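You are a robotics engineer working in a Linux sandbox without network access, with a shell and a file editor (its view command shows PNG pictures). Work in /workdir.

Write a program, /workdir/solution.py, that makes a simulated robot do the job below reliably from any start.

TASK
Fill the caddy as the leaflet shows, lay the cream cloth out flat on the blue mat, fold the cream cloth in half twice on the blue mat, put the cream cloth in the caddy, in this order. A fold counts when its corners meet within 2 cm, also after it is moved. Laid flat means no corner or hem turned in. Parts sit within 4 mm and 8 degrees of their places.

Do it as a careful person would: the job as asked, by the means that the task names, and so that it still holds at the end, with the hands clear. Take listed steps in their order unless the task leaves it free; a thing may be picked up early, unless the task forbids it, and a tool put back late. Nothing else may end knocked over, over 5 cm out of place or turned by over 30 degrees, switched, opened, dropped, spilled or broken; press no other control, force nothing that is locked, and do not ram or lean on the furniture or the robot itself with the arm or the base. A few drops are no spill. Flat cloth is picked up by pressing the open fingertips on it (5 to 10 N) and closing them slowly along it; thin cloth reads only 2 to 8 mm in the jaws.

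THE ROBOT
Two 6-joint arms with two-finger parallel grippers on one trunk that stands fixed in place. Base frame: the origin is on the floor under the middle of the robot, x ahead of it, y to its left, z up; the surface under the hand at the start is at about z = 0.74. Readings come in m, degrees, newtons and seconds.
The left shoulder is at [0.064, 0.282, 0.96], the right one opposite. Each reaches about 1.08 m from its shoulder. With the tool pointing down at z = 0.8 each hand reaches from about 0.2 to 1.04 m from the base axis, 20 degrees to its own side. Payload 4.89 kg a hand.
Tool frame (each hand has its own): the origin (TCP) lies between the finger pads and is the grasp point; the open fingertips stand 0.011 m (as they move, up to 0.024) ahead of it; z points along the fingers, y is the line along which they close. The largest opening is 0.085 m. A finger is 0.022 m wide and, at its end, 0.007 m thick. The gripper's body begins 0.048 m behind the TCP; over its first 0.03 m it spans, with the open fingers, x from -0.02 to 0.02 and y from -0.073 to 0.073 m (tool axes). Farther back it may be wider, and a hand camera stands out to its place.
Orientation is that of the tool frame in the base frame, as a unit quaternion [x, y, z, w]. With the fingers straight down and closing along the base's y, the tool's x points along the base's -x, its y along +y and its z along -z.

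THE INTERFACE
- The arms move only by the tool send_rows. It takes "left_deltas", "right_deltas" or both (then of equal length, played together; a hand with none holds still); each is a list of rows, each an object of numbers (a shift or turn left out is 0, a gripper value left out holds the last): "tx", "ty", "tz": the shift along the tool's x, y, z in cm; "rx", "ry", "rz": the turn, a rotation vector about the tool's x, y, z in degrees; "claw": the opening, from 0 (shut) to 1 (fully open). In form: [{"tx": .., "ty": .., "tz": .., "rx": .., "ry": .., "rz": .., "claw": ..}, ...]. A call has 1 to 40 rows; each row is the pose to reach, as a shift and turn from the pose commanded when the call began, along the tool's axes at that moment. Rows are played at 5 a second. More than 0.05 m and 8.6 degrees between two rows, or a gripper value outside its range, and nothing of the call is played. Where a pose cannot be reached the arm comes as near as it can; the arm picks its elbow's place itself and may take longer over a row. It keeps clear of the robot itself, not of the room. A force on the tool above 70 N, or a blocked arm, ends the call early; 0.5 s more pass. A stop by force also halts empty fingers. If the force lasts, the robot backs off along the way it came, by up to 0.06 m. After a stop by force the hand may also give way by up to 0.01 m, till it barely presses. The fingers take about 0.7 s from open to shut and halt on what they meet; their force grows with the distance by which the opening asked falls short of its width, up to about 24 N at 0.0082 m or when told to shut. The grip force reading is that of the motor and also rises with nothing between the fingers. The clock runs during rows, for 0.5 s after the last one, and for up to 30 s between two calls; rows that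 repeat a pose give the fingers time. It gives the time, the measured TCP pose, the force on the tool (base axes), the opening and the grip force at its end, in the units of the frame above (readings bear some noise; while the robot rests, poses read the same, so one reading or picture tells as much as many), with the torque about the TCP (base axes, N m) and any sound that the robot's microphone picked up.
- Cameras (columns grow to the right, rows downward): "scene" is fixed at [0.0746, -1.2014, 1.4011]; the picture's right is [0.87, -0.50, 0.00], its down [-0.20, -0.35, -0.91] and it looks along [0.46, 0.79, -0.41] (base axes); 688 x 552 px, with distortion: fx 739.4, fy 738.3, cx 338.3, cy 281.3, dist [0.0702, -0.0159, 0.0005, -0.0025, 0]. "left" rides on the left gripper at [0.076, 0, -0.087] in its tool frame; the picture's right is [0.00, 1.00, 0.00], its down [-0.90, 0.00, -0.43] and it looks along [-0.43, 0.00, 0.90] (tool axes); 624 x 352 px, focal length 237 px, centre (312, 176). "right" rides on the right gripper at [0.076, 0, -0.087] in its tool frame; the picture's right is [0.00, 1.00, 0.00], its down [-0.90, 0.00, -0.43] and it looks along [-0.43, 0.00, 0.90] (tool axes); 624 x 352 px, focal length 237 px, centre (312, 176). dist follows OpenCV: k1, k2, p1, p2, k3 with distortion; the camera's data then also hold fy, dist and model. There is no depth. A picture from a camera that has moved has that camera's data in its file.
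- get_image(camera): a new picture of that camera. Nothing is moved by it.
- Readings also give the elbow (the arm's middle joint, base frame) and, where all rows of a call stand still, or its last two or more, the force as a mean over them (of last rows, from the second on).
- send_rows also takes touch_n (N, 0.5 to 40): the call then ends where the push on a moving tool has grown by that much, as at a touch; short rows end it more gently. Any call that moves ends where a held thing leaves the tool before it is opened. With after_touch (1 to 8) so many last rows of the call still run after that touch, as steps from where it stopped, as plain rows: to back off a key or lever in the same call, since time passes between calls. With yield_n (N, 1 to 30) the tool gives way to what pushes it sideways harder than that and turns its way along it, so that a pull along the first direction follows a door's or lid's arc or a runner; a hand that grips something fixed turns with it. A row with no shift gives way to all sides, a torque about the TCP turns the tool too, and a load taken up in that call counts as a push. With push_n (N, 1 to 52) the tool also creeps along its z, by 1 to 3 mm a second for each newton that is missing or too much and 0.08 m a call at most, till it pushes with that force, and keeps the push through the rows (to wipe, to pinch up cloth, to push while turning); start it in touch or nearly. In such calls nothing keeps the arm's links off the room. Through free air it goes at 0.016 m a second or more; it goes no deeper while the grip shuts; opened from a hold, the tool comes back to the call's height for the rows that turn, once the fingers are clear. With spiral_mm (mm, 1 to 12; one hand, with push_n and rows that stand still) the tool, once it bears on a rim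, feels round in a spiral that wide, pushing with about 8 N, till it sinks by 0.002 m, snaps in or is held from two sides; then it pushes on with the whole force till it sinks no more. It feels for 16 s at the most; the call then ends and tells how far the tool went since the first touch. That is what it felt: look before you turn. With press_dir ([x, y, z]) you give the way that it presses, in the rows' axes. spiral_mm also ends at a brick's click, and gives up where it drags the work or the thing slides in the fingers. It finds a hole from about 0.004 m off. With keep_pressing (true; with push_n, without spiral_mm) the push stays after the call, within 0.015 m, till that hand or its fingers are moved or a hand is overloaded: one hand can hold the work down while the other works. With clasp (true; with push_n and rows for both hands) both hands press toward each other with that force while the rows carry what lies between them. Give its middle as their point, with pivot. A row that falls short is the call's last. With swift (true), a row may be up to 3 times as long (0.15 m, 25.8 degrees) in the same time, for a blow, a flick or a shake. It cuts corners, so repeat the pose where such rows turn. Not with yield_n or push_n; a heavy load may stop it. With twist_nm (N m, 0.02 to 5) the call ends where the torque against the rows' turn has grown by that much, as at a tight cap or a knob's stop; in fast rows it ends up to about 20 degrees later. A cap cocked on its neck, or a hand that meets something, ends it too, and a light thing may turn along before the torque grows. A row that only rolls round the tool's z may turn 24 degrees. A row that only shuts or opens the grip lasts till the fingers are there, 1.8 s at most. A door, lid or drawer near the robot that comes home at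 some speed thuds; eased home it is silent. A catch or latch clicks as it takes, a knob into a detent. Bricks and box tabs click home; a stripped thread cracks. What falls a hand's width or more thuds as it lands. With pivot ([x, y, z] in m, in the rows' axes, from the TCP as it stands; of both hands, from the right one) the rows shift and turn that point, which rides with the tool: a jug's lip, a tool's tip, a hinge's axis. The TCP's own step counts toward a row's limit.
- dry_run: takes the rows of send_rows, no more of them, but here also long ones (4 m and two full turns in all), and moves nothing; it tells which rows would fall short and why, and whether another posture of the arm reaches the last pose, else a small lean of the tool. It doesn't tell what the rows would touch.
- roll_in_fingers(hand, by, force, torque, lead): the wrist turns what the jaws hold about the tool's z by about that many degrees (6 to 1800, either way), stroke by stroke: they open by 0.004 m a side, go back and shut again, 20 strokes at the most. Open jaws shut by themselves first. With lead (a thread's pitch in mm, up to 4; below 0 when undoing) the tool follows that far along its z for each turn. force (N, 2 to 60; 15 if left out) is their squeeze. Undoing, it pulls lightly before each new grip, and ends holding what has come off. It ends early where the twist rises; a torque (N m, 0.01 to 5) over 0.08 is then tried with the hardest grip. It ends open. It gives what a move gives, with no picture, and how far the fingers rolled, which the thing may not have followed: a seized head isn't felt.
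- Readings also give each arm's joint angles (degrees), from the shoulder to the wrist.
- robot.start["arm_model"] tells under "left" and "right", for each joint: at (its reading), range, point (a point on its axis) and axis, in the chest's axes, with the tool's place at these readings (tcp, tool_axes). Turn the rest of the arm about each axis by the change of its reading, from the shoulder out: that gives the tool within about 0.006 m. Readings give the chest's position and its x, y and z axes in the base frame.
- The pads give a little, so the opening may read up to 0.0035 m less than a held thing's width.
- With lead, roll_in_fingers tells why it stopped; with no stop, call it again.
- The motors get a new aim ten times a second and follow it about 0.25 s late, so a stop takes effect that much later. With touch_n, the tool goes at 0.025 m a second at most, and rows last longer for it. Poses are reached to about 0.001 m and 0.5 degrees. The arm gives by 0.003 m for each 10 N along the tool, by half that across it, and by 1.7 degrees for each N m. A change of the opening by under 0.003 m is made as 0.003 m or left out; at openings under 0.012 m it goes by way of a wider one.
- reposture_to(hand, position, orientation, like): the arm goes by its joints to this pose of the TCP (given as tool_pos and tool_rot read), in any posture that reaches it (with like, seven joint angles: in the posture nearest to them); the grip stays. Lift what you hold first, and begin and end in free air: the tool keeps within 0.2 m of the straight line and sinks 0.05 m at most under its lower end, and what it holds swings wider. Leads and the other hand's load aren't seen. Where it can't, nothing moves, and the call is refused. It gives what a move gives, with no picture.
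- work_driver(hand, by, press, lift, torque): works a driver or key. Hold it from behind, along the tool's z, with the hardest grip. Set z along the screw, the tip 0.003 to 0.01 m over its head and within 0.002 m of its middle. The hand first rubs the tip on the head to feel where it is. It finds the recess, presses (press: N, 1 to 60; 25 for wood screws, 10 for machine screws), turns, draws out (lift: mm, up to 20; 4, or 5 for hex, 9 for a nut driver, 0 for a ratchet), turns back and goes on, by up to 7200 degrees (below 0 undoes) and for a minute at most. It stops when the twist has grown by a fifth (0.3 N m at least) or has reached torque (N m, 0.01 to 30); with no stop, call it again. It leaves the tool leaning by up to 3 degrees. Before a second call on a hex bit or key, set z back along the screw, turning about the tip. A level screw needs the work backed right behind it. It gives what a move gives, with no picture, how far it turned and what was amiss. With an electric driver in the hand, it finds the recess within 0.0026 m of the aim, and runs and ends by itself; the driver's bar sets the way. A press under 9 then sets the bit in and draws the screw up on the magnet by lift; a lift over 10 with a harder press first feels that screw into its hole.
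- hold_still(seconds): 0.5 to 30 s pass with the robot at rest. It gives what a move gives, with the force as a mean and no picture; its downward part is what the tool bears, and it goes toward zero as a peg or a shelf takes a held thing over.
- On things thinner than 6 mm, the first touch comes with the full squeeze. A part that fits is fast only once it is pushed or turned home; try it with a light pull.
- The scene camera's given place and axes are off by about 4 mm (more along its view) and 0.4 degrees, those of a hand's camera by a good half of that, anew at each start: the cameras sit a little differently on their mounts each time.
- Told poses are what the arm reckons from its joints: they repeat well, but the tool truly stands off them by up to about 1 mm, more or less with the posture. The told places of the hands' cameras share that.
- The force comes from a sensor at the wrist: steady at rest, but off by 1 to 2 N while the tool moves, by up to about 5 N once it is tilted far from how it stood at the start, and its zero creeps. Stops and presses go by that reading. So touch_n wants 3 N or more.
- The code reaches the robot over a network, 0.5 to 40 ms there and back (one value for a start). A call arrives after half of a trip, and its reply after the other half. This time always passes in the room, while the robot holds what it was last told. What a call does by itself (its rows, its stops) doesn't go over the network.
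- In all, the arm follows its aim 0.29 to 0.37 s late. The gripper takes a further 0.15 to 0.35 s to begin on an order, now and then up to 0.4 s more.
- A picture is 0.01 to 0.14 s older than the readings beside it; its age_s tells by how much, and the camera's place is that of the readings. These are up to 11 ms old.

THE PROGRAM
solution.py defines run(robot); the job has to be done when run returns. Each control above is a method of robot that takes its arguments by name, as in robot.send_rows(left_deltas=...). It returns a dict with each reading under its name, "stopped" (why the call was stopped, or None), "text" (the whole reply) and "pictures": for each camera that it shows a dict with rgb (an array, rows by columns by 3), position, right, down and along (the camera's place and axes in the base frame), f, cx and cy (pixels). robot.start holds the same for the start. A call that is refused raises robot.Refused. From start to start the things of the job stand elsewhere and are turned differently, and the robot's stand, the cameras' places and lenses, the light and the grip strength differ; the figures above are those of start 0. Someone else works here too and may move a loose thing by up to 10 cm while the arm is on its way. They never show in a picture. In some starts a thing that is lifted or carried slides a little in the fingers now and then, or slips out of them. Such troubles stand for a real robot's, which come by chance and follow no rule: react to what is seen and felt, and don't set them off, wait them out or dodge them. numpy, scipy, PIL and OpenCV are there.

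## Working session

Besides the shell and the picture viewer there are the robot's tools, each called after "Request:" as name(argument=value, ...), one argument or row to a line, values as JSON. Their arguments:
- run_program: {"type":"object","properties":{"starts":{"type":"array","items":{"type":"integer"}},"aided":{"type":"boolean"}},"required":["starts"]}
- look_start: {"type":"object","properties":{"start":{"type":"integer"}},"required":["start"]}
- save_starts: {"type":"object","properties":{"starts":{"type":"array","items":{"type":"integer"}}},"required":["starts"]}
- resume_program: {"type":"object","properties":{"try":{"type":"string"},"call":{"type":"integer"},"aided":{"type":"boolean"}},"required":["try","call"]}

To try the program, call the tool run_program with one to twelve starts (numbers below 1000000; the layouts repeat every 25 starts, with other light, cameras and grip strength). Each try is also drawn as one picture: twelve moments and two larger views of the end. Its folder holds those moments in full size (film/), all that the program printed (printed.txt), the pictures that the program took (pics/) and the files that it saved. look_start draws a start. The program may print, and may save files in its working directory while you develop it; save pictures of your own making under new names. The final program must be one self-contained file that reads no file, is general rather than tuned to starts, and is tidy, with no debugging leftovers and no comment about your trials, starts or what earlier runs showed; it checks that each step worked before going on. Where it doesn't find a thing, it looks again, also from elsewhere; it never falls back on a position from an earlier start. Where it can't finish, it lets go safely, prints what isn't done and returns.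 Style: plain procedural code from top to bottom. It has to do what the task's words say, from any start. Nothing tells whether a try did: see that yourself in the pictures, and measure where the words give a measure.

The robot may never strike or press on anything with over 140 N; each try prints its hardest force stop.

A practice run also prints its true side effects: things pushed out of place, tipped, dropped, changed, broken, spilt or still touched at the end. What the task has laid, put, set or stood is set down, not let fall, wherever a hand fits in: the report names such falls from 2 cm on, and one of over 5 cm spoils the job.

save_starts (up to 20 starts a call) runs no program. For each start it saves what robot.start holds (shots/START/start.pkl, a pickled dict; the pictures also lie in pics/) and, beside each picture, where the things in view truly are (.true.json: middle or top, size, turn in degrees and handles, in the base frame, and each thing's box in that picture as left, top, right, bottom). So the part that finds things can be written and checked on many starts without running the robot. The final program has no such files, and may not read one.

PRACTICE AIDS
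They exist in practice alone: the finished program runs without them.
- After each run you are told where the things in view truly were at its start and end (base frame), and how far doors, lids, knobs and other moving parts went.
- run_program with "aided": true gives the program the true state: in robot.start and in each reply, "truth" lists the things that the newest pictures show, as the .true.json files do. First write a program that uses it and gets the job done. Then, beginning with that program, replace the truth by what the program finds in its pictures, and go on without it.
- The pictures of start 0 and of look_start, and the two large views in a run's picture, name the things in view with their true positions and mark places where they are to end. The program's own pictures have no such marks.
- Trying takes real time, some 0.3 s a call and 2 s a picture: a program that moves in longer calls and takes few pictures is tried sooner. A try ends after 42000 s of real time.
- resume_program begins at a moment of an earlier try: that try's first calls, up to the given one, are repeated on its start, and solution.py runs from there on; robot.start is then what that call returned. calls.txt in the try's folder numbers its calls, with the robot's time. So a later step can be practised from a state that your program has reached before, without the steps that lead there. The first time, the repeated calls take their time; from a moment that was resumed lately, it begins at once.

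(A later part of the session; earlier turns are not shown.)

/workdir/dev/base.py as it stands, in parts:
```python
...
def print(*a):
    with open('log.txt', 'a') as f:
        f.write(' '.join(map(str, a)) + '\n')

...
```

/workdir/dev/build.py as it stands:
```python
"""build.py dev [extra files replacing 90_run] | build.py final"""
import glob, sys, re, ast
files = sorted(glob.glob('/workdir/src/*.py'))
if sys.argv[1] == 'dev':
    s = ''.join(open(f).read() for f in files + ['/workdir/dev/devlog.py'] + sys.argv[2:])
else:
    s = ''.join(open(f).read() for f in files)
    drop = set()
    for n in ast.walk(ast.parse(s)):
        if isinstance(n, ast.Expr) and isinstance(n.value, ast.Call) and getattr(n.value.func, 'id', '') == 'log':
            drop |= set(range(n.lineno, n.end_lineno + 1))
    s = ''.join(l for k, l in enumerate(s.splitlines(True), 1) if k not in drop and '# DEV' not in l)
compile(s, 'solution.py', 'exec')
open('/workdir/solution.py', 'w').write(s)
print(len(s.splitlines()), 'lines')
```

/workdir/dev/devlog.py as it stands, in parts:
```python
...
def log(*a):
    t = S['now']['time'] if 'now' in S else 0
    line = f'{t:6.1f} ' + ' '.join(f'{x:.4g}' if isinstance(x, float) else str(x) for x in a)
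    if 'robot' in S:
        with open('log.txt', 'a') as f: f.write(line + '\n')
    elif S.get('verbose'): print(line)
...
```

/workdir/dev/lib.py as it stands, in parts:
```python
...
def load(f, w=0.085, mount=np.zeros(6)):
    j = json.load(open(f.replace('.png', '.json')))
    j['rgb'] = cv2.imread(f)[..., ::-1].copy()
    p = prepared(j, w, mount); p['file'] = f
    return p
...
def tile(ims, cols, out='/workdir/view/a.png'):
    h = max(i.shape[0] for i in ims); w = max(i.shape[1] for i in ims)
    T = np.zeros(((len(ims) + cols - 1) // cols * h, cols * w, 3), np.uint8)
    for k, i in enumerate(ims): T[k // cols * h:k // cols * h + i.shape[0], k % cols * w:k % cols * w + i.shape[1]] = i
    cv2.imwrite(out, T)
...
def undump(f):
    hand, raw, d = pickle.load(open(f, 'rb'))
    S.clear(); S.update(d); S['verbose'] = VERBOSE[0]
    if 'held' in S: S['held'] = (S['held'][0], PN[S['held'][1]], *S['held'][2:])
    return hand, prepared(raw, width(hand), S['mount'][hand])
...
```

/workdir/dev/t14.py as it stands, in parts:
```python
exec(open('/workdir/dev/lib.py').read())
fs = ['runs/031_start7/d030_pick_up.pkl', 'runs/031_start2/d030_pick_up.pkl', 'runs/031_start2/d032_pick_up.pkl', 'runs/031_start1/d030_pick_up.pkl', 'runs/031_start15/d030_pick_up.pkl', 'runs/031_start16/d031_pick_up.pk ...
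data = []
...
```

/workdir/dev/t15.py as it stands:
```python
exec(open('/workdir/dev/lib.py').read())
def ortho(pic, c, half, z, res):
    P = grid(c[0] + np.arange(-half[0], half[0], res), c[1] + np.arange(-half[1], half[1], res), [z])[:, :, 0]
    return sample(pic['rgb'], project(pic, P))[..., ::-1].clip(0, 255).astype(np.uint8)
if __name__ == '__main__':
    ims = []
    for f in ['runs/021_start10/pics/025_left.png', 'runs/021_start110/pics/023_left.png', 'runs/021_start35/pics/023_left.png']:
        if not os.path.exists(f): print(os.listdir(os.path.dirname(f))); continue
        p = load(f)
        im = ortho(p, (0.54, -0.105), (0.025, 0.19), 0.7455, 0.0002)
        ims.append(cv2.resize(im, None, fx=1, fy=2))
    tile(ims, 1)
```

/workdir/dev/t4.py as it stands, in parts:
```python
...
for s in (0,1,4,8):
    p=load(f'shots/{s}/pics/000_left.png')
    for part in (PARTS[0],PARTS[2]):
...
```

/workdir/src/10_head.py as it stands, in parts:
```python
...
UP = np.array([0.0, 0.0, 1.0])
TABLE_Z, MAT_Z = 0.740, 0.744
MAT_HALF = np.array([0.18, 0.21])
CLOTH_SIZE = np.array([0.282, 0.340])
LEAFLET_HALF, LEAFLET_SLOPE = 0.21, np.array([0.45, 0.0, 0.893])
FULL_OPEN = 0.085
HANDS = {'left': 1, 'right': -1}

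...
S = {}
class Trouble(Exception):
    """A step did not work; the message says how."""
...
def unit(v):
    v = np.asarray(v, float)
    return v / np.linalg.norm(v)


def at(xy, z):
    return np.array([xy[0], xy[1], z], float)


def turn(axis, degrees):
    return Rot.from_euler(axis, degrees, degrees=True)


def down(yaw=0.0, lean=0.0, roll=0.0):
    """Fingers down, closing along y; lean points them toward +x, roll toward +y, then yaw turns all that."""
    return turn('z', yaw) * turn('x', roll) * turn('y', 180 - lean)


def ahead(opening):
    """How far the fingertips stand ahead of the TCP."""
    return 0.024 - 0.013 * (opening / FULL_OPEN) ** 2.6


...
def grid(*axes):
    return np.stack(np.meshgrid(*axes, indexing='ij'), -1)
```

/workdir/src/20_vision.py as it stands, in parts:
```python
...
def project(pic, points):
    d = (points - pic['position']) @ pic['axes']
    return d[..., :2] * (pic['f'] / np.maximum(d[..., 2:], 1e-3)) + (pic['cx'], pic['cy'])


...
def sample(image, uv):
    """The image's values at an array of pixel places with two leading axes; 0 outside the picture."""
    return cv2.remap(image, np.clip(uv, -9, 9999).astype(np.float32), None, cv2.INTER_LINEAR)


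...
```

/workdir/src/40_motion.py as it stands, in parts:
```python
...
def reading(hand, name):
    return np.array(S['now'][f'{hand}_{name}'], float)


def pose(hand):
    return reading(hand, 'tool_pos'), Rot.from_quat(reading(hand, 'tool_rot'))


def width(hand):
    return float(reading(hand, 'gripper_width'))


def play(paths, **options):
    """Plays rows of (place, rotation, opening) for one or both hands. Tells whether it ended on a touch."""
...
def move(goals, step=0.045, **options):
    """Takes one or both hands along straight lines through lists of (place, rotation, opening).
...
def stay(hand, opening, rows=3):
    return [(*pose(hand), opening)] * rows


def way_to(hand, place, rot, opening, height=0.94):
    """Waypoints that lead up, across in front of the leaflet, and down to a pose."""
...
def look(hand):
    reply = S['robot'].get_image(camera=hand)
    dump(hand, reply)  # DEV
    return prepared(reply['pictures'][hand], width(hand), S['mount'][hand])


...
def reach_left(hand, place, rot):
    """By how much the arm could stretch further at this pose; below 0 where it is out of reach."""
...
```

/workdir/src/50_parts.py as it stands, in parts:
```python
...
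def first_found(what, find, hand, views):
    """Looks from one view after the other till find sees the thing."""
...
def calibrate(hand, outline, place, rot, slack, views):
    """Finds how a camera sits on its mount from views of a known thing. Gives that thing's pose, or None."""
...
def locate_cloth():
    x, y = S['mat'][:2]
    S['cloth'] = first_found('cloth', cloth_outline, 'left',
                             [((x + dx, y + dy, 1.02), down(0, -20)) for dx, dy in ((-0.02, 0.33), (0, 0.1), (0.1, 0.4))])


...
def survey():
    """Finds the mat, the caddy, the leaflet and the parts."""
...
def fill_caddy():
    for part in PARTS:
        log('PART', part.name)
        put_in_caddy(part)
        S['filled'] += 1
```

View /workdir/view/a.png

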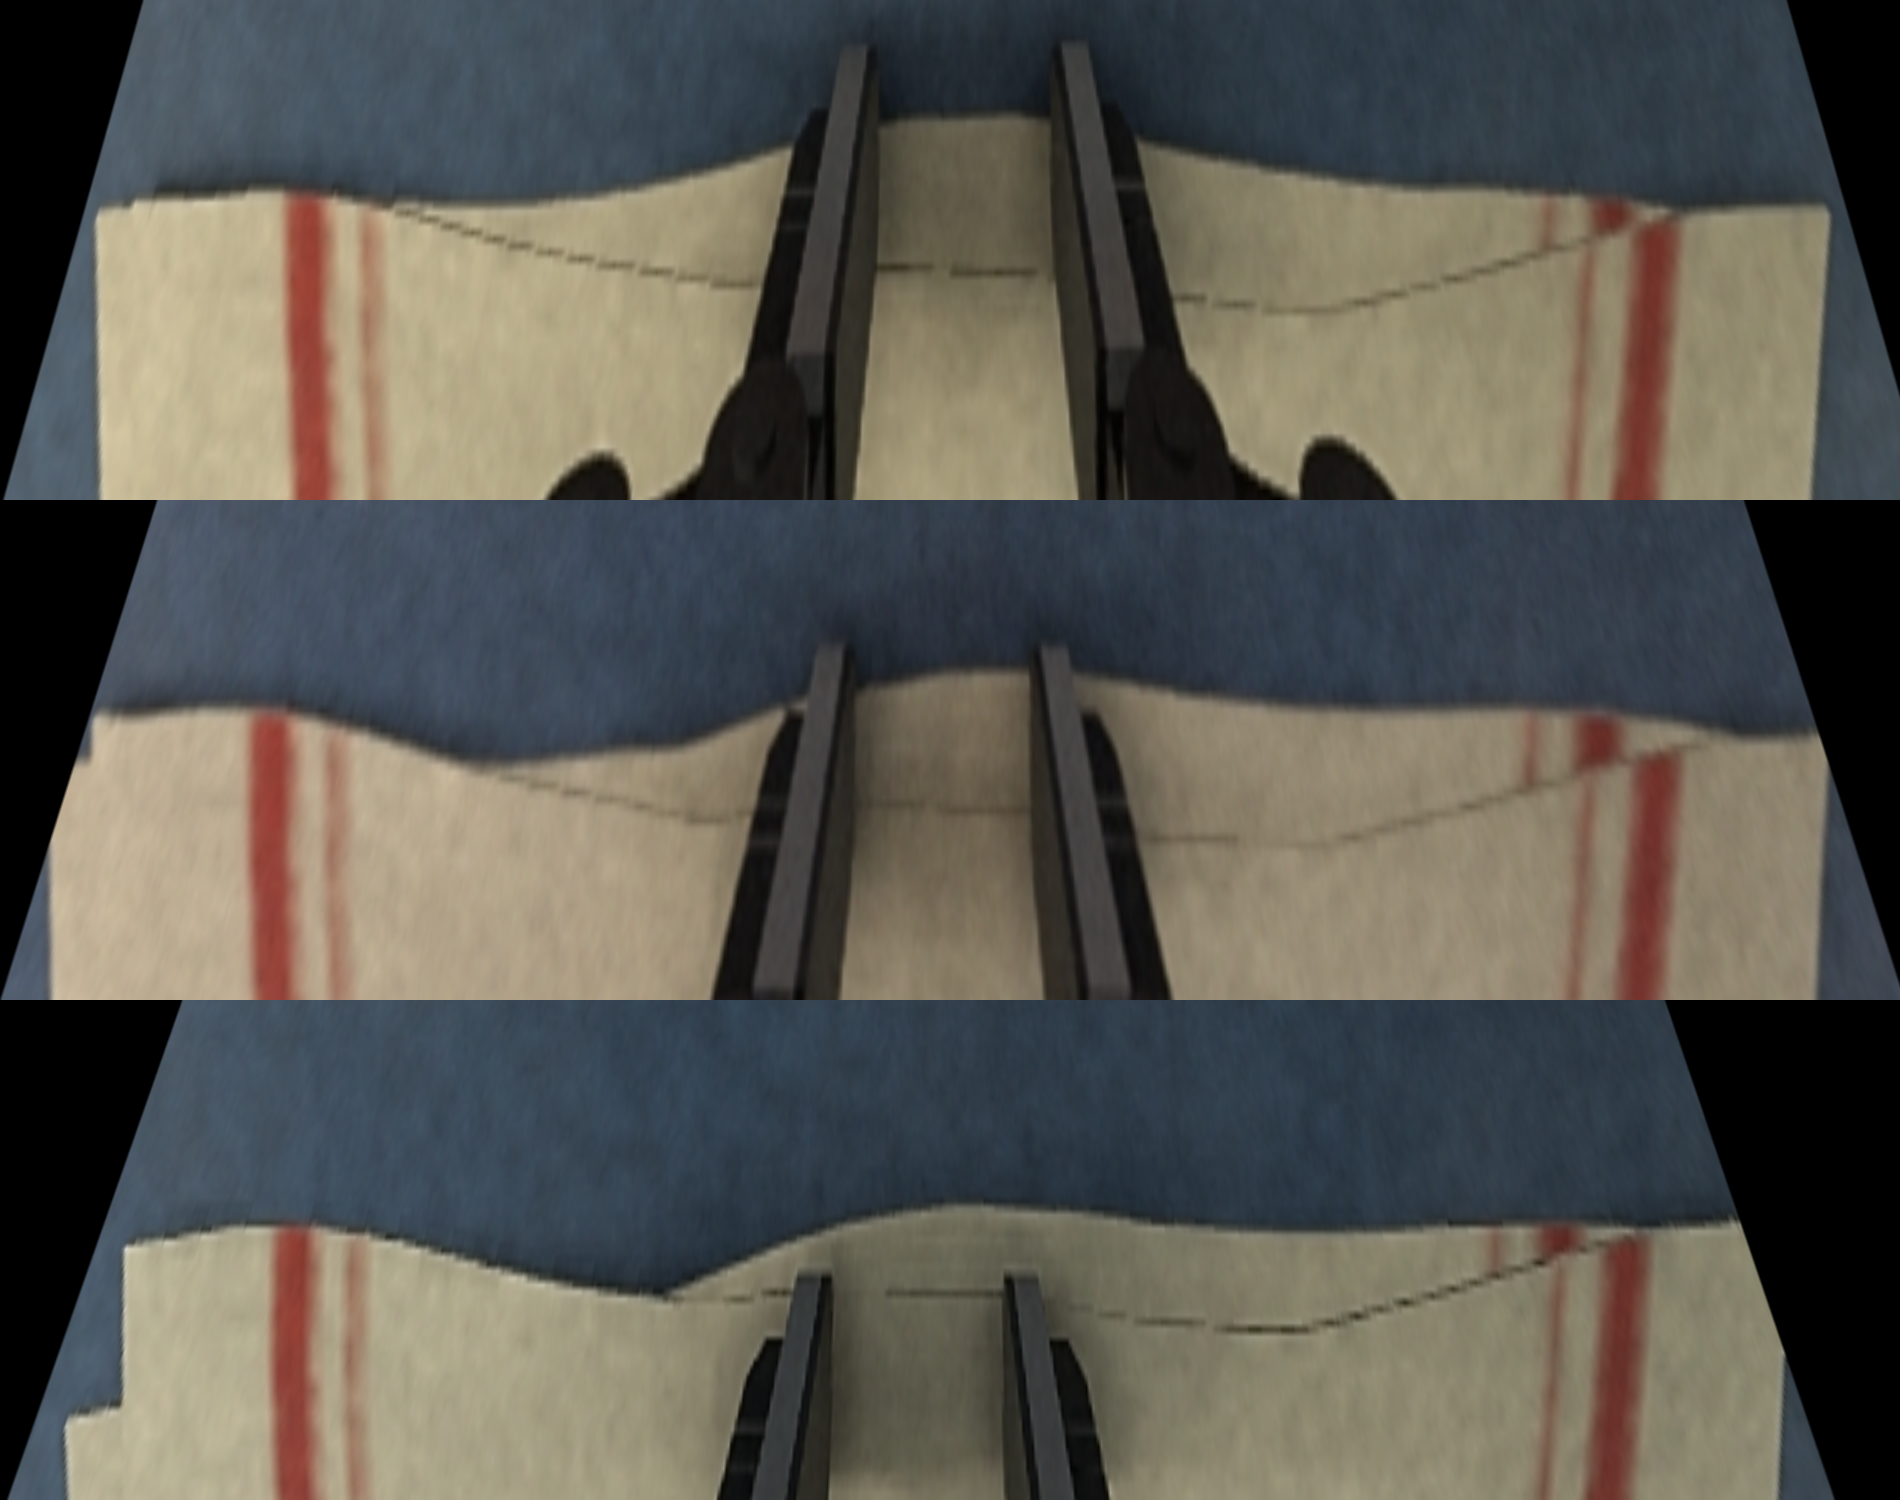

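```bash
cd /workdir; cat > dev/t16.py <<'EOF'
exec(open('/workdir/dev/t15.py').read().split("if __name__")[0])
ims = []
for d in ['031_start2', '031_start16', '037_start6', '037_start8', '037_start14', '037_start4']:
    f = sorted(glob.glob(f'runs/{d}/d*first_found.pkl'))
    f = [x for x in f if pickle.load(open(x, 'rb'))[0] == 'left'][0]
    hand, p = undump(f)
    im = ortho(p, S['mat'][:2] + (-0.03, 0.35), (0.22, 0.28), 0.744, 0.0009)
    cv2.putText(im, d, (5, 15), 0, 0.5, (0, 255, 255))
    ims.append(im)
tile(ims, 3)
EOF
python3 dev/t16.py
```

```text
(no output)
```

View /workdir/view/a.png

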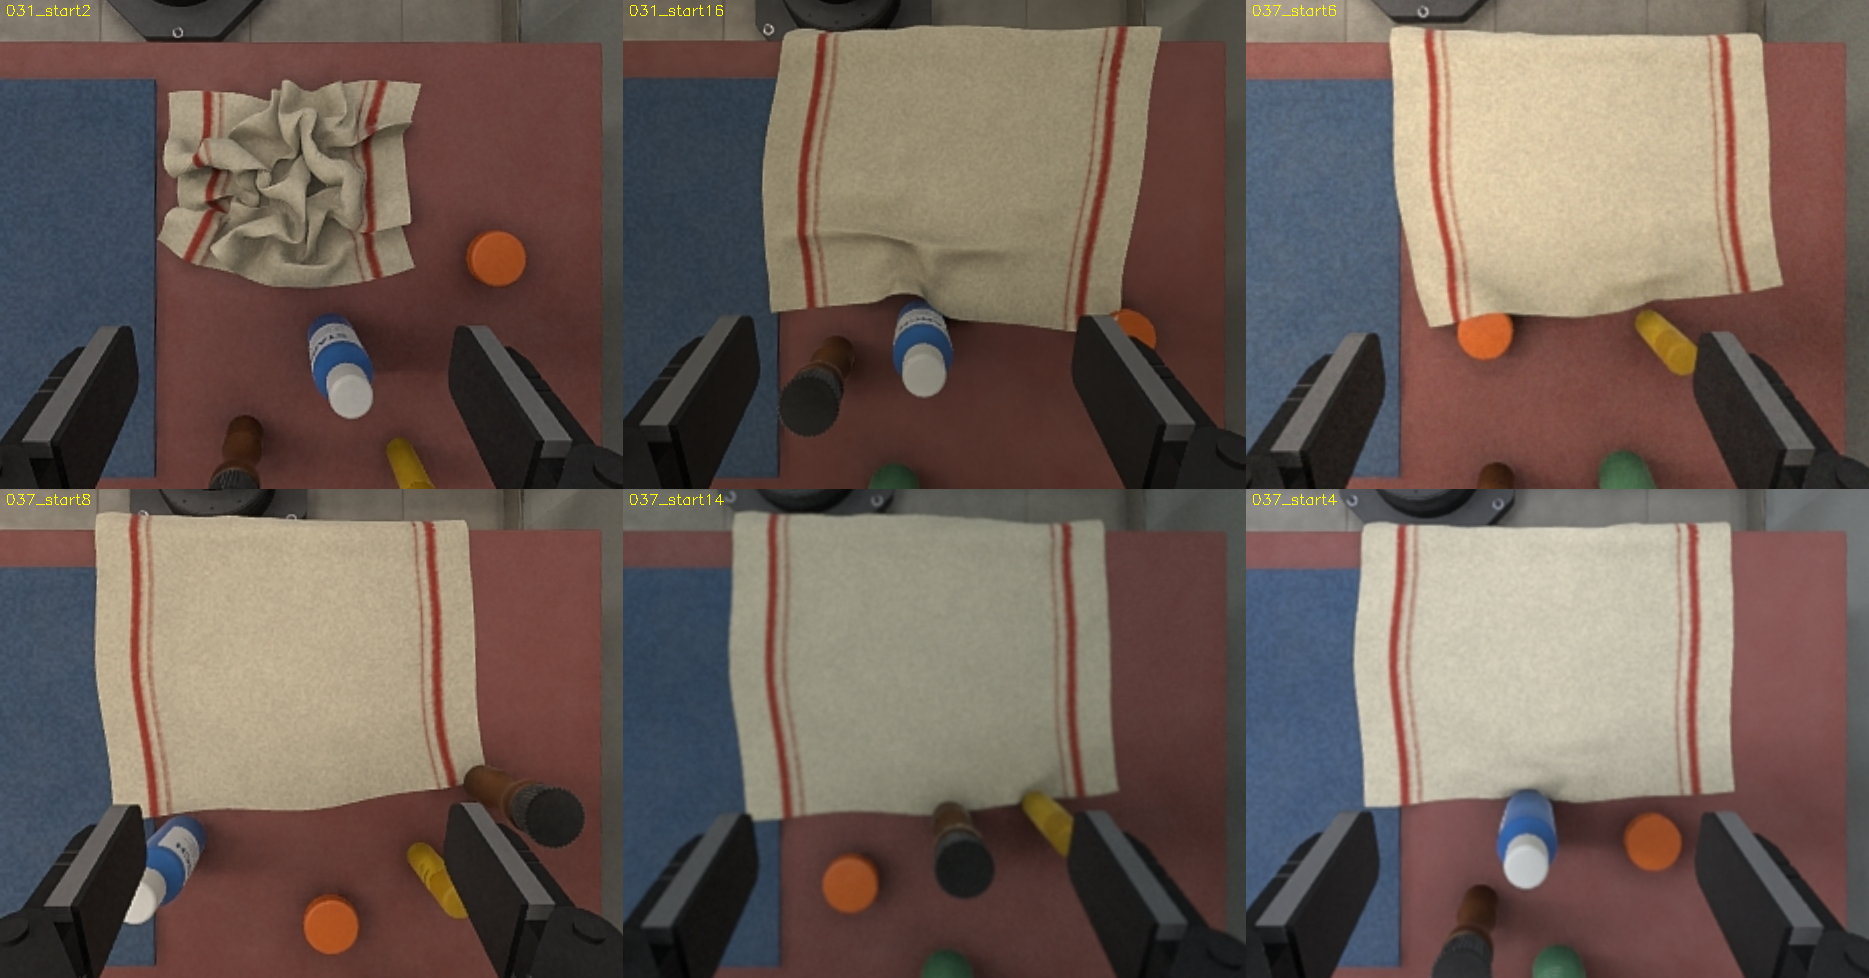

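```bash
cd /workdir; cat > dev/t17.py <<'EOF'
exec(open('/workdir/dev/lib.py').read())
for s in range(25):
    T = {t['name'] + ('t' if 'top' in t else ''): t for t in json.load(open(f'shots/{s}/pics/000_scene.true.json'))['things']}
    C = np.array(T['cream cloth']['own_corners']); m = np.array(T['blue matt']['top'])
    p = at(C[2][:2] + (-0.045, 0.022), 0.744)
    out = []
    for roll in (0, 10, 20, 30):
        R = down(0, 0, roll) * turn('z', -90)
        out.append(int(1000 * reach_left('right', p - R.apply(UP * 0.022), R)))
    q = at(m[:2] + (0.15, -0.15), 0.766)
    print(s, m[:2], out, 'left at mat far-left', int(1000 * reach_left('left', at(m[:2] + (0.16, 0.15), 0.768), down(-90))), 'right far-right', int(1000 * reach_left('right', q, down(90))), 'left mid', int(1000 * reach_left('left', at(m[:2] + (0.0, -0.17), 0.93), down(0))))
print((down(0, 0, 0) * turn('z', -90)).as_matrix().round(2), down(90).as_matrix().round(2))
EOF
python3 dev/t17.py
```

```text
0 [ 0.675 -0.105] [159, 189, 216, 238] left at mat far-left 64 right far-right 144 left mid -28
1 [ 0.675 -0.005] [45, 78, 109, 134] left at mat far-left 103 right far-right 116 left mid 42
2 [ 0.725 -0.055] [90, 123, 152, 178] left at mat far-left 38 right far-right 83 left mid -26
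3 [ 0.725 -0.055] [90, 123, 152, 178] left at mat far-left 38 right far-right 83 left mid -26
4 [ 0.675 -0.055] [98, 129, 158, 182] left at mat far-left 85 right far-right 131 left mid 7
5 [ 0.625 -0.105] [175, 206, 234, 258] left at mat far-left 109 right far-right 193 left mid 3
6 [ 0.775 -0.055] [-23, 6, 33, 57] left at mat far-left -8 right far-right 34 left mid -62
7 [ 0.675 -0.105] [124, 156, 184, 208] left at mat far-left 64 right far-right 144 left mid -28
8 [ 0.625 -0.155] [196, 225, 251, 273] left at mat far-left 85 right far-right 203 left mid -35
9 [ 0.725 -0.155] [120, 147, 171, 191] left at mat far-left -2 right far-right 103 left mid -97
10 [ 0.675 -0.105] [86, 116, 143, 165] left at mat far-left 64 right far-right 144 left mid -28
11 [ 0.625 -0.155] [211, 241, 268, 291] left at mat far-left 85 right far-right 203 left mid -35
12 [ 0.675 -0.055] [75, 107, 137, 162] left at mat far-left 85 right far-right 131 left mid 7
13 [ 0.625 -0.105] [179, 210, 238, 262] left at mat far-left 109 right far-right 193 left mid 3
14 [ 0.675 -0.055] [87, 118, 146, 170] left at mat far-left 85 right far-right 131 left mid 7
15 [ 0.675 -0.105] [157, 187, 213, 236] left at mat far-left 64 right far-right 144 left mid -28
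16 [ 0.625 -0.155] [189, 220, 248, 271] left at mat far-left 85 right far-right 203 left mid -35
17 [0.675 0.045] [36, 71, 102, 129] left at mat far-left 119 right far-right 98 left mid 75
18 [ 0.775 -0.105] [66, 93, 118, 138] left at mat far-left -27 right far-right 45 left mid -96
19 [ 0.675 -0.005] [20, 53, 84, 110] left at mat far-left 103 right far-right 116 left mid 42
20 [0.725 0.045] [0, 32, 61, 86] left at mat far-left 70 right far-right 51 left mid 38
21 [ 0.625 -0.105] [190, 221, 249, 272] left at mat far-left 109 right far-right 193 left mid 3
22 [ 0.625 -0.155] [197, 226, 252, 274] left at mat far-left 85 right far-right 203 left mid -35
23 [ 0.675 -0.155] [166, 194, 219, 240] left at mat far-left 41 right far-right 153 left mid -65
24 [ 0.625 -0.055] [140, 174, 204, 229] left at mat far-left 131 right far-right 180 left mid 40
[[-0. -1.  0.]
 [-1.  0.  0.]
 [-0. -0. -1.]] [[-0. -1.  0.]
 [-1.  0.  0.]
 [-0.  0. -1.]]
```

```bash
cd /workdir
cat > dev/t18.py <<'EOF'
exec(open('/workdir/dev/t15.py').read().split("if __name__")[0])
ims = []
for s in range(25):
    if s in (2, 3): continue
    T = {t['name'] + ('t' if 'top' in t else ''): t for t in json.load(open(f'shots/{s}/pics/000_scene.true.json'))['things']}
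    C = np.array(T['cream cloth']['own_corners'])
    p = load(f'shots/{s}/pics/000_left.png')
    e = unit(at(C[3] - C[2], 0)); n = np.array([e[1], -e[0], 0])
    c = at((C[2] + C[3]) / 2, 0.742)
    P = c + np.arange(-0.29, 0.03, 0.0012)[:, None, None] * n + np.arange(-0.2, 0.2, 0.0012)[None, :, None] * e
    im = sample(p['rgb'], project(p, P))[..., ::-1].clip(0, 255).astype(np.uint8)
    for u in (-0.17, 0.17): cv2.line(im, (int((u + 0.2) / 0.0012), 0), (int((u + 0.2) / 0.0012), 300), (0, 255, 0))
    cv2.line(im, (0, int(0.29 / 0.0012)), (400, int(0.29 / 0.0012)), (0, 255, 0))
    cv2.putText(im, str(s), (5, 15), 0, 0.5, (0, 255, 255))
    ims.append(im)
tile(ims, 6)
EOF
python3 dev/t18.py
```

```text
(no output)
```

View /workdir/view/a.png

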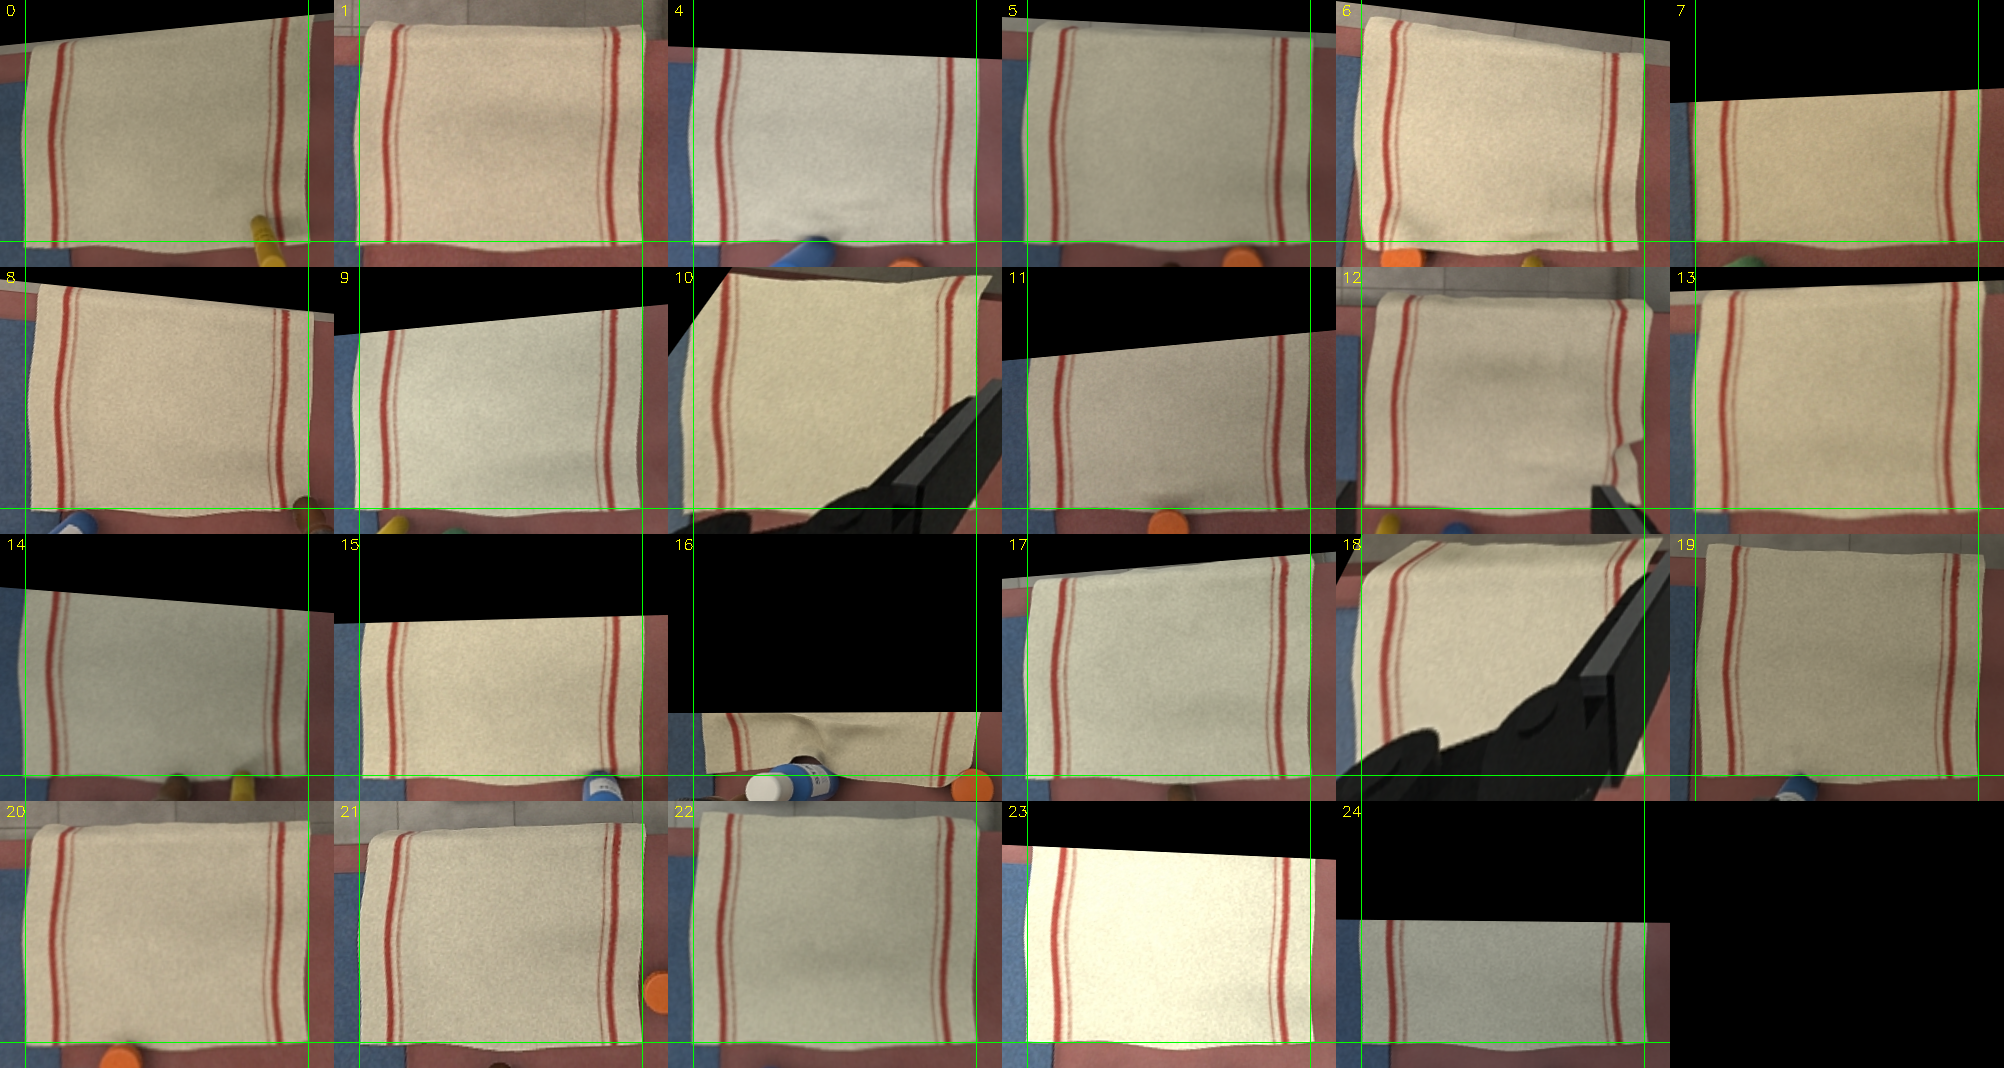

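```bash
cd /workdir
cat > src/35_findcloth.py <<'EOF'


# ---------------------------------------------------------------- finding the cloth

def cloth_outline(*pics):
    """The outline of the cloth on the table and the mat, as points a millimetre apart; None if it isn't seen."""
    points = S['mat'] + grid(np.arange(-0.215, 0.3, 0.001), np.arange(-0.23, 0.62, 0.001), [0.001])[:, :, 0]
    on_mat = (np.abs(points - S['mat'])[..., :2] < MAT_HALF - 0.003).all(-1)
    covers = []
    for pic in pics:
        maps = {name: sample(values * pic['clear'], project(pic, points)) for name, values in pic['maps'].items()}
        covers.append(maps['cloth'] + on_mat * (maps['table'] + maps['orange'] + maps['brown'] + 0.5 * maps['white']))
    mask = cv2.morphologyEx(np.uint8(np.max(covers, 0) > 0.5), cv2.MORPH_OPEN, np.ones((3, 3)))
    mask = cv2.morphologyEx(mask, cv2.MORPH_CLOSE, cv2.getStructuringElement(cv2.MORPH_ELLIPSE, (25, 25)))
    contours, _ = cv2.findContours(mask, cv2.RETR_EXTERNAL, cv2.CHAIN_APPROX_NONE)
    contour = max(contours, key=cv2.contourArea, default=None)
    if contour is None or cv2.contourArea(contour) < 5000:
        return None
    return points[contour[:, 0, 1], contour[:, 0, 0], :2]


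def area_of(outline):
    return cv2.contourArea(np.float32(outline))


def corners_of(outline):
    """The near right, far right, far left and near left corner of an outline."""
    slant = (cv2.minAreaRect(np.float32(outline))[2] + 45) % 90 - 45
    diagonals = turn('z', slant).apply([(-1, -1, 0), (1, -1, 0), (1, 1, 0), (-1, 1, 0)])[:, :2]
    return np.array([outline[reach > reach.max() - 0.0008].mean(0) for reach in diagonals @ outline.T])


def edge_at(outline, point, direction):
    """The outermost place at which a line from a point in some direction meets the outline."""
    along, across = (outline - point) @ direction, (outline - point) @ (-direction[1], direction[0])
    return point + direction * along[np.abs(across) < max(0.003, np.abs(across).min() + 0.001)].max()
EOF
cat > src/60_cloth.py <<'EOF'


# ---------------------------------------------------------------- handling cloth

def fingertips(hand, tip, rot, opening):
    """The waypoint that sets the fingertips down on a place. The hand tilts in the pads' plane if it has to reach."""
    ways = []
    for tilt in (0, 5, -5, 10, -10, 15, -15, 20, -20, 25, -25, 30, -30, 35, -35):
        axes = rot * turn('y', tilt)
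        place = tip - axes.apply(UP * ahead(opening)) + UP * 0.011 * abs(axes.apply((1, 0, 0))[2])
        ways.append((min(reach_left(hand, place, axes), 0.012), place, axes))
    return *max(ways, key=lambda way: way[0])[1:], opening


def tip_of(hand):
    tcp, axes = pose(hand)
    return tcp + axes.apply(UP * ahead(width(hand)))


def cloth_floor(xy):
    """The height of flat cloth under a fingertip at this place."""
    return 0.001 + (MAT_Z if (np.abs(xy[:2] - S['mat'][:2]) < MAT_HALF + 0.012).all() else TABLE_Z)


def press(spots, opening, force):
    """Presses fingertips on the cloth; spots gives a place and a rotation for each hand."""
    goals = {hand: fingertips(hand, at(xy, cloth_floor(xy)), rot, opening) for hand, (xy, rot) in spots.items()}
    move({hand: [(place + UP * rise, rot, opening) for rise in (0.04, 0.012, 0.003)]
          for hand, (place, rot, _) in goals.items()})
    for _ in range(6):
        play({hand: stay(hand, opening) for hand in spots}, push_n=force)
        if all(reading(hand, 'contact_force')[2] > 0.6 * force for hand in spots):
            return
    raise Trouble('the fingertips did not meet the cloth')


def holds_cloth(hand):
    return 0.0008 < width(hand) < 0.009 and reading(hand, 'finger_force') > 10


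def pinch(spots):
    """Pinches up a ridge of cloth with each hand."""
    press(spots, PINCH, 7)
    play({hand: sum((stay(hand, opening, 1) for opening in (0.027, 0.020, 0.014)), []) + stay(hand, 0.002, 4)
          for hand in spots}, push_n=7)
    log('  2mm', [(width(h), reading(h, 'finger_force')) for h in spots])
    play({hand: stay(hand, 0, 4) for hand in spots})
    log('  pinched', [(width(h), reading(h, 'finger_force'), reading(h, 'contact_force')) for h in spots])
    if not all(holds_cloth(hand) for hand in spots):
        raise Trouble('the pinch did not take the cloth')


def drag(spots, shifts):
    """Presses shut fingertips on the cloth and draws them along."""
    press(spots, 0, 4)
    move({hand: [(pose(hand)[0] + at(shifts[hand], 0), None, None)] for hand in spots}, step=0.008, push_n=4)
    move({hand: [(pose(hand)[0] + UP * 0.04, None, None)] for hand in spots})


def side_by_side(x, y, z, spread, lean=0.0, opening=0.0):
    """Waypoints for both hands, closing along x with their cameras outward."""
    return {hand: fingertips(hand, np.array([x, y + side * spread / 2, z]), turn('y', -lean) * down(-90 * side), opening)
            for hand, side in HANDS.items()}


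def together(*stages, **options):
    """Takes the hands through stages, each of which holds a waypoint for each hand."""
    return move({hand: [stage[hand] for stage in stages] for hand in stages[0]}, **options)


def see_cloth(middle):
    """The cloth's outline from both hands' cameras."""
    views = side_by_side(middle[0], middle[1], 0.93, 0.24, opening=FULL_OPEN)
    move({hand: way_to(hand, *view) for hand, view in views.items()})
    outline = cloth_outline(*[look(hand) for hand in HANDS])
    if outline is None:
        raise Trouble('the cloth is not where it was')
    S['cloth'] = outline
    log('  cloth', area_of(outline), cloth_report(corners_of(outline)))
    return outline


# ---------------------------------------------------------------- laying the cloth flat

def lay_out(outline):
    """Hangs the cloth from its far corners and draws it onto the mat."""
    inset, margin = 0.045, 0.024
    _, right, left, _ = corners_of(outline)
    spots = {hand: (corner + (-inset, -side * margin), down(-90 * side))
             for (hand, side), corner in zip(HANDS.items(), (left, right))}
    pinch(spots)
    (x, y), spread = np.mean([tip_of(hand) for hand in HANDS], 0)[:2], np.linalg.norm(tip_of('left') - tip_of('right'))
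    full = CLOTH_SIZE[1] - 2 * margin - 0.003
    hang, flap = CLOTH_SIZE[0] - inset - PINCH / 2, inset - PINCH / 2
    near, middle = S['mat'][:2] - (MAT_HALF[0] + 0.015, 0)
    together({hand: (pose(hand)[0] + UP * 0.03, None, 0) for hand in HANDS},
             side_by_side(x - 0.06, y, 0.77 + hang, min(spread, full)),
             side_by_side(near - 0.03, middle, 0.77 + hang, full), step=0.035)
    log('  hang', cloth_report())
    S['robot'].get_image(camera='scene')  # DEV
    if not all(holds_cloth(hand) for hand in HANDS):
        raise Trouble('the cloth has slipped out of the fingers')
    end = near + hang + 0.01
    together(*[side_by_side(x, middle, z, full) for x, z in
               ((near - 0.02, MAT_Z + hang), (end - 0.07, 0.80), (end, 0.80))], step=0.025)
    together(side_by_side(end, middle, MAT_Z + flap + 0.005, full), side_by_side(end - 0.8 * flap, middle, 0.753, full),
             step=0.01)
    move({hand: stay(hand, 0.03) + [(pose(hand)[0] + UP * 0.06, None, None)] for hand in HANDS})


def smooth(outline):
    """Draws the far corners outward, which opens the pinched ridges."""
    _, right, left, _ = corners_of(outline)
    spots = {}
    for (hand, side), corner in zip(HANDS.items(), (left, right)):
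        edge = edge_at(outline, corner - (0.05, side * 0.022), np.array([1.0, 0]))
        spots[hand] = edge - (0.004, 0), down()
    drag(spots, {hand: (0.06, 0.003 * side) for hand, side in HANDS.items()})


def lay_flat():
    locate_cloth()
    lay_out(see_cloth(S['cloth'].mean(0) + (0.03, 0)))
    smooth(see_cloth(S['mat']))
    see_cloth(S['mat'])
EOF
python3 - <<'EOF'
s = open('/workdir/src/10_head.py').read()
s = s.replace("FULL_OPEN = 0.085\n", "FULL_OPEN, PINCH = 0.085, 0.034\n")
open('/workdir/src/10_head.py', 'w').write(s)
EOF
cat >> dev/devlog.py <<'EOF'
def cloth_truth():
    T = [t for t in (S['now'].get('truth') or []) if t['name'] == 'cream cloth']
    T = T or [t for t in (S.get('truth') or []) if t['name'] == 'cream cloth']
    return T[0] if T else None
def cloth_report(seen=None):
    t = cloth_truth()
    if t is None: return ''
    C = np.array(t['own_corners'])[[1, 2, 3, 0]]
    s = f"true {np.round((C - S['mat']) * 1000).astype(int).tolist()} open {t['lies_open']} top {t['top_z']}"
    D = np.linalg.norm(C[:, None] - C[None], axis=-1) * 1000
    if D.max() < 250: s += f" SPREAD {D.max():.0f}"
    elif D[0, 1] < 150: s += f" PAIRS {np.round((C[0] - C[1])[:2] * 1000)} {np.round((C[3] - C[2])[:2] * 1000)}"
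    else: s += f" sides {D[0,1]:.0f} {D[1,2]:.0f} {D[2,3]:.0f} {D[3,0]:.0f}"
    if seen is not None: s += f" seen-true {np.round((seen - C[:, :2]) * 1000).astype(int).tolist()}"
    return s
def quick_start(robot):
    """skips the parts: mat, caddy from the truth, cameras calibrated on the mat"""
    S.clear()
    S.update(robot=robot, now=robot.start, mount={hand: np.zeros(6) for hand in HANDS}, parts={}, filled=0)
    S['mat'] = np.array([t for t in robot.start['truth'] if t['name'] == 'blue mat'][0]['top'])
    S['caddy'] = at(S['mat'][:2] + (-0.015, -0.37), TABLE_Z), Rot.identity()
    for hand, side in HANDS.items():
        calibrate(hand, mat_outline, S['mat'], Rot.identity(), (0.0003, 0.0003, 0, 0, 0, 0),
              [((0, 0.05 * side, 0.24), down(0, -20)), ((0, 0.02 * side, 0.19), down(-90 * side, -10)), ((0, 0.02 * side, 0.19), down(-45 * side, 5))])
EOF
cat > src/90_run.py <<'EOF'


# ---------------------------------------------------------------- the job

def run(robot):
    S.clear()
    S.update(robot=robot, now=robot.start, mount={hand: np.zeros(6) for hand in HANDS}, parts={}, filled=0)
    try:
        survey()
        fill_caddy()
        lay_flat()
    except Trouble as trouble:
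        log('GAVE UP', trouble)
        print('Not done:', trouble)
EOF
python3 dev/build.py dev
```

```text
1222 lines
```

Request:
run_program(
  starts=[2,9,17,20],
  aided=true,
)

```text
start 2: the program ran to its end; ended at 327 s after 175 calls; force stops 0; side effects: none; picture: runs/038_start2/film.png
truly, at the start (base frame, m): blue starch bottle middle [0.777, 0.313, 0.803], turned -34.0 degrees; yellow stain stick middle [0.881, 0.375, 0.786], turned 103.0 degrees; round clothes brush middle [0.865, 0.235, 0.793], turned -140.0 degrees; green lint roll middle [1.036, 0.256, 0.79], turned 7.0 degrees; orange stopper middle [0.704, 0.453, 0.752], turned 163.0 degrees; cream cloth middle [0.638, 0.274, 0.752], its own corners [[0.55, 0.393, 0.743], [0.557, 0.166, 0.741], [0.689, 0.156, 0.741], [0.715, 0.388, 0.741]], 41% lying open; blue mat top [0.725, -0.055, 0.744], turned -90.0 degrees; caddy top [0.673, -0.425, 0.744], turned -90.0 degrees; caddy middle [0.71, -0.425, 0.772], turned -90.0 degrees
truly, at the end (base frame, m): blue starch bottle middle [0.818, -0.331, 0.808], turned 10.0 degrees; yellow stain stick middle [0.818, -0.39, 0.791], turned 147.0 degrees; round clothes brush middle [0.818, -0.452, 0.798], turned -94.0 degrees; green lint roll middle [0.821, -0.516, 0.795], turned 54.0 degrees; orange stopper middle [0.821, -0.517, 0.843], turned -152.0 degrees; cream cloth middle [0.747, -0.037, 0.749], its own corners [[0.632, 0.139, 0.746], [0.631, -0.192, 0.745], [0.754, -0.2, 0.745], [0.768, 0.083, 0.746]], 66% lying open; blue mat top [0.725, -0.055, 0.744], turned -90.0 degrees; caddy top [0.673, -0.425, 0.744], turned -90.0 degrees; caddy middle [0.71, -0.425, 0.772], turned -90.0 degrees; leaflet middle [1.06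, -0.077, 0.873], turned -89.0 degrees

start 9: the program ran to its end; ended at 288 s after 160 calls; force stops 0; side effects: pressing cloth is still touched; picture: runs/038_start9/film.png
truly, at the start (base frame, m): blue starch bottle middle [0.924, 0.105, 0.803], turned -161.0 degrees; yellow stain stick middle [0.784, 0.079, 0.786], turned 73.0 degrees; round clothes brush middle [0.828, 0.219, 0.793], turned -81.0 degrees; green lint roll middle [0.817, 0.144, 0.79], turned 40.0 degrees; orange stopper middle [0.915, 0.241, 0.752], turned -5.0 degrees; cream cloth middle [0.639, 0.214, 0.74], its own corners [[0.511, 0.404, 0.741], [0.489, 0.065, 0.719], [0.758, 0.03, 0.745], [0.791, 0.369, 0.741]], 100% lying open; blue mat top [0.725, -0.155, 0.744], turned -90.0 degrees; caddy top [0.673, -0.525, 0.744], turned -90.0 degrees
truly, at the end (base frame, m): blue starch bottle middle [0.817, -0.432, 0.808], turned -117.0 degrees; yellow stain stick middle [0.817, -0.491, 0.791], turned 118.0 degrees; round clothes brush middle [0.818, -0.552, 0.798], turned -35.0 degrees; cream cloth middle [0.649, 0.218, 0.742], its own corners [[0.529, 0.412, 0.741], [0.493, 0.072, 0.737], [0.74, 0.032, 0.745], [0.777, 0.362, 0.741]], 94% lying open; blue mat top [0.725, -0.155, 0.744], turned -90.0 degrees; leaflet middle [1.049, -0.188, 0.873], turned -94.0 degrees
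Not done: the pinch did not take the cloth

start 17: the program ran to its end; ended at 196 s after 124 calls; force stops 0; side effects: none; picture: runs/038_start17/film.png
truly, at the start (base frame, m): blue starch bottle middle [0.802, 0.309, 0.803], turned -172.0 degrees; yellow stain stick middle [0.894, 0.201, 0.786], turned -50.0 degrees; round clothes brush middle [0.726, 0.41, 0.793], turned 76.0 degrees; green lint roll middle [0.984, 0.277, 0.79], turned -79.0 degrees; orange stopper middle [0.809, 0.492, 0.752], turned 43.0 degrees; cream cloth middle [0.567, 0.41, 0.739], its own corners [[0.444, 0.597, 0.721], [0.445, 0.26, 0.693], [0.688, 0.229, 0.745], [0.715, 0.568, 0.741]], 96% lying open; blue mat top [0.675, 0.045, 0.744], turned -90.0 degrees; caddy top [0.623, -0.325, 0.744], turned -90.0 degrees; caddy middle [0.66, -0.325, 0.772], turned -90.0 degrees
truly, at the end (base frame, m): blue starch bottle middle [0.768, -0.231, 0.808], turned -127.0 degrees; yellow stain stick middle [0.658, 0.069, 0.79], turned -9.0 degrees; round clothes brush middle [0.726, 0.41, 0.793], turned 76.0 degrees; green lint roll middle [0.984, 0.277, 0.79], turned -79.0 degrees; orange stopper middle [0.809, 0.492, 0.752], turned 43.0 degrees; cream cloth middle [0.567, 0.41, 0.739], its own corners [[0.444, 0.597, 0.721], [0.445, 0.26, 0.693], [0.688, 0.229, 0.745], [0.715, 0.568, 0.741]], 96% lying open; blue mat top [0.675, 0.045, 0.744], turned -90.0 degrees; caddy top [0.623, -0.325, 0.744], turned -90.0 degrees; leaflet middle [1.039, -0.092, 0.873], turned -89.0 degrees; caddy middle [0.66, -0.325, 0.772], turned -90.0 degrees
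Not done: the stain stick does not go in

start 20: the program ran to its end; ended at 322 s after 176 calls; force stops 0; side effects: none; picture: runs/038_start20/film.png
truly, at the start (base frame, m): blue starch bottle middle [0.93, 0.282, 0.803], turned 66.0 degrees; yellow stain stick middle [0.836, 0.348, 0.786], turned -12.0 degrees; round clothes brush middle [1.017, 0.3, 0.793], turned 179.0 degrees; green lint roll middle [0.861, 0.459, 0.79], turned 57.0 degrees; orange stopper middle [0.775, 0.333, 0.752], turned 77.0 degrees; cream cloth middle [0.623, 0.387, 0.74], its own corners [[0.493, 0.566, 0.716], [0.491, 0.226, 0.713], [0.757, 0.215, 0.745], [0.761, 0.555, 0.741]], 100% lying open; blue mat top [0.725, 0.045, 0.744], turned -90.0 degrees; caddy top [0.673, -0.325, 0.744], turned -90.0 degrees; caddy middle [0.71, -0.325, 0.772], turned -90.0 degrees
truly, at the end (base frame, m): blue starch bottle middle [0.818, -0.231, 0.808], turned 111.0 degrees; yellow stain stick middle [0.818, -0.29, 0.791], turned 33.0 degrees; round clothes brush middle [0.817, -0.352, 0.798], turned -135.0 degrees; green lint roll middle [0.821, -0.416, 0.795], turned 101.0 degrees; orange stopper middle [0.821, -0.415, 0.843], turned 122.0 degrees; cream cloth middle [0.694, 0.051, 0.746], its own corners [[0.551, 0.23, 0.745], [0.549, -0.112, 0.745], [0.828, -0.12, 0.745], [0.831, 0.216, 0.745]], 100% lying open; blue mat top [0.725, 0.045, 0.744], turned -90.0 degrees; caddy top [0.673, -0.325, 0.744], turned -90.0 degrees; caddy middle [0.71, -0.325, 0.772], turned -90.0 degrees; leaflet middle [1.063, -0.058, 0.873], turned -86.0 degrees
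```

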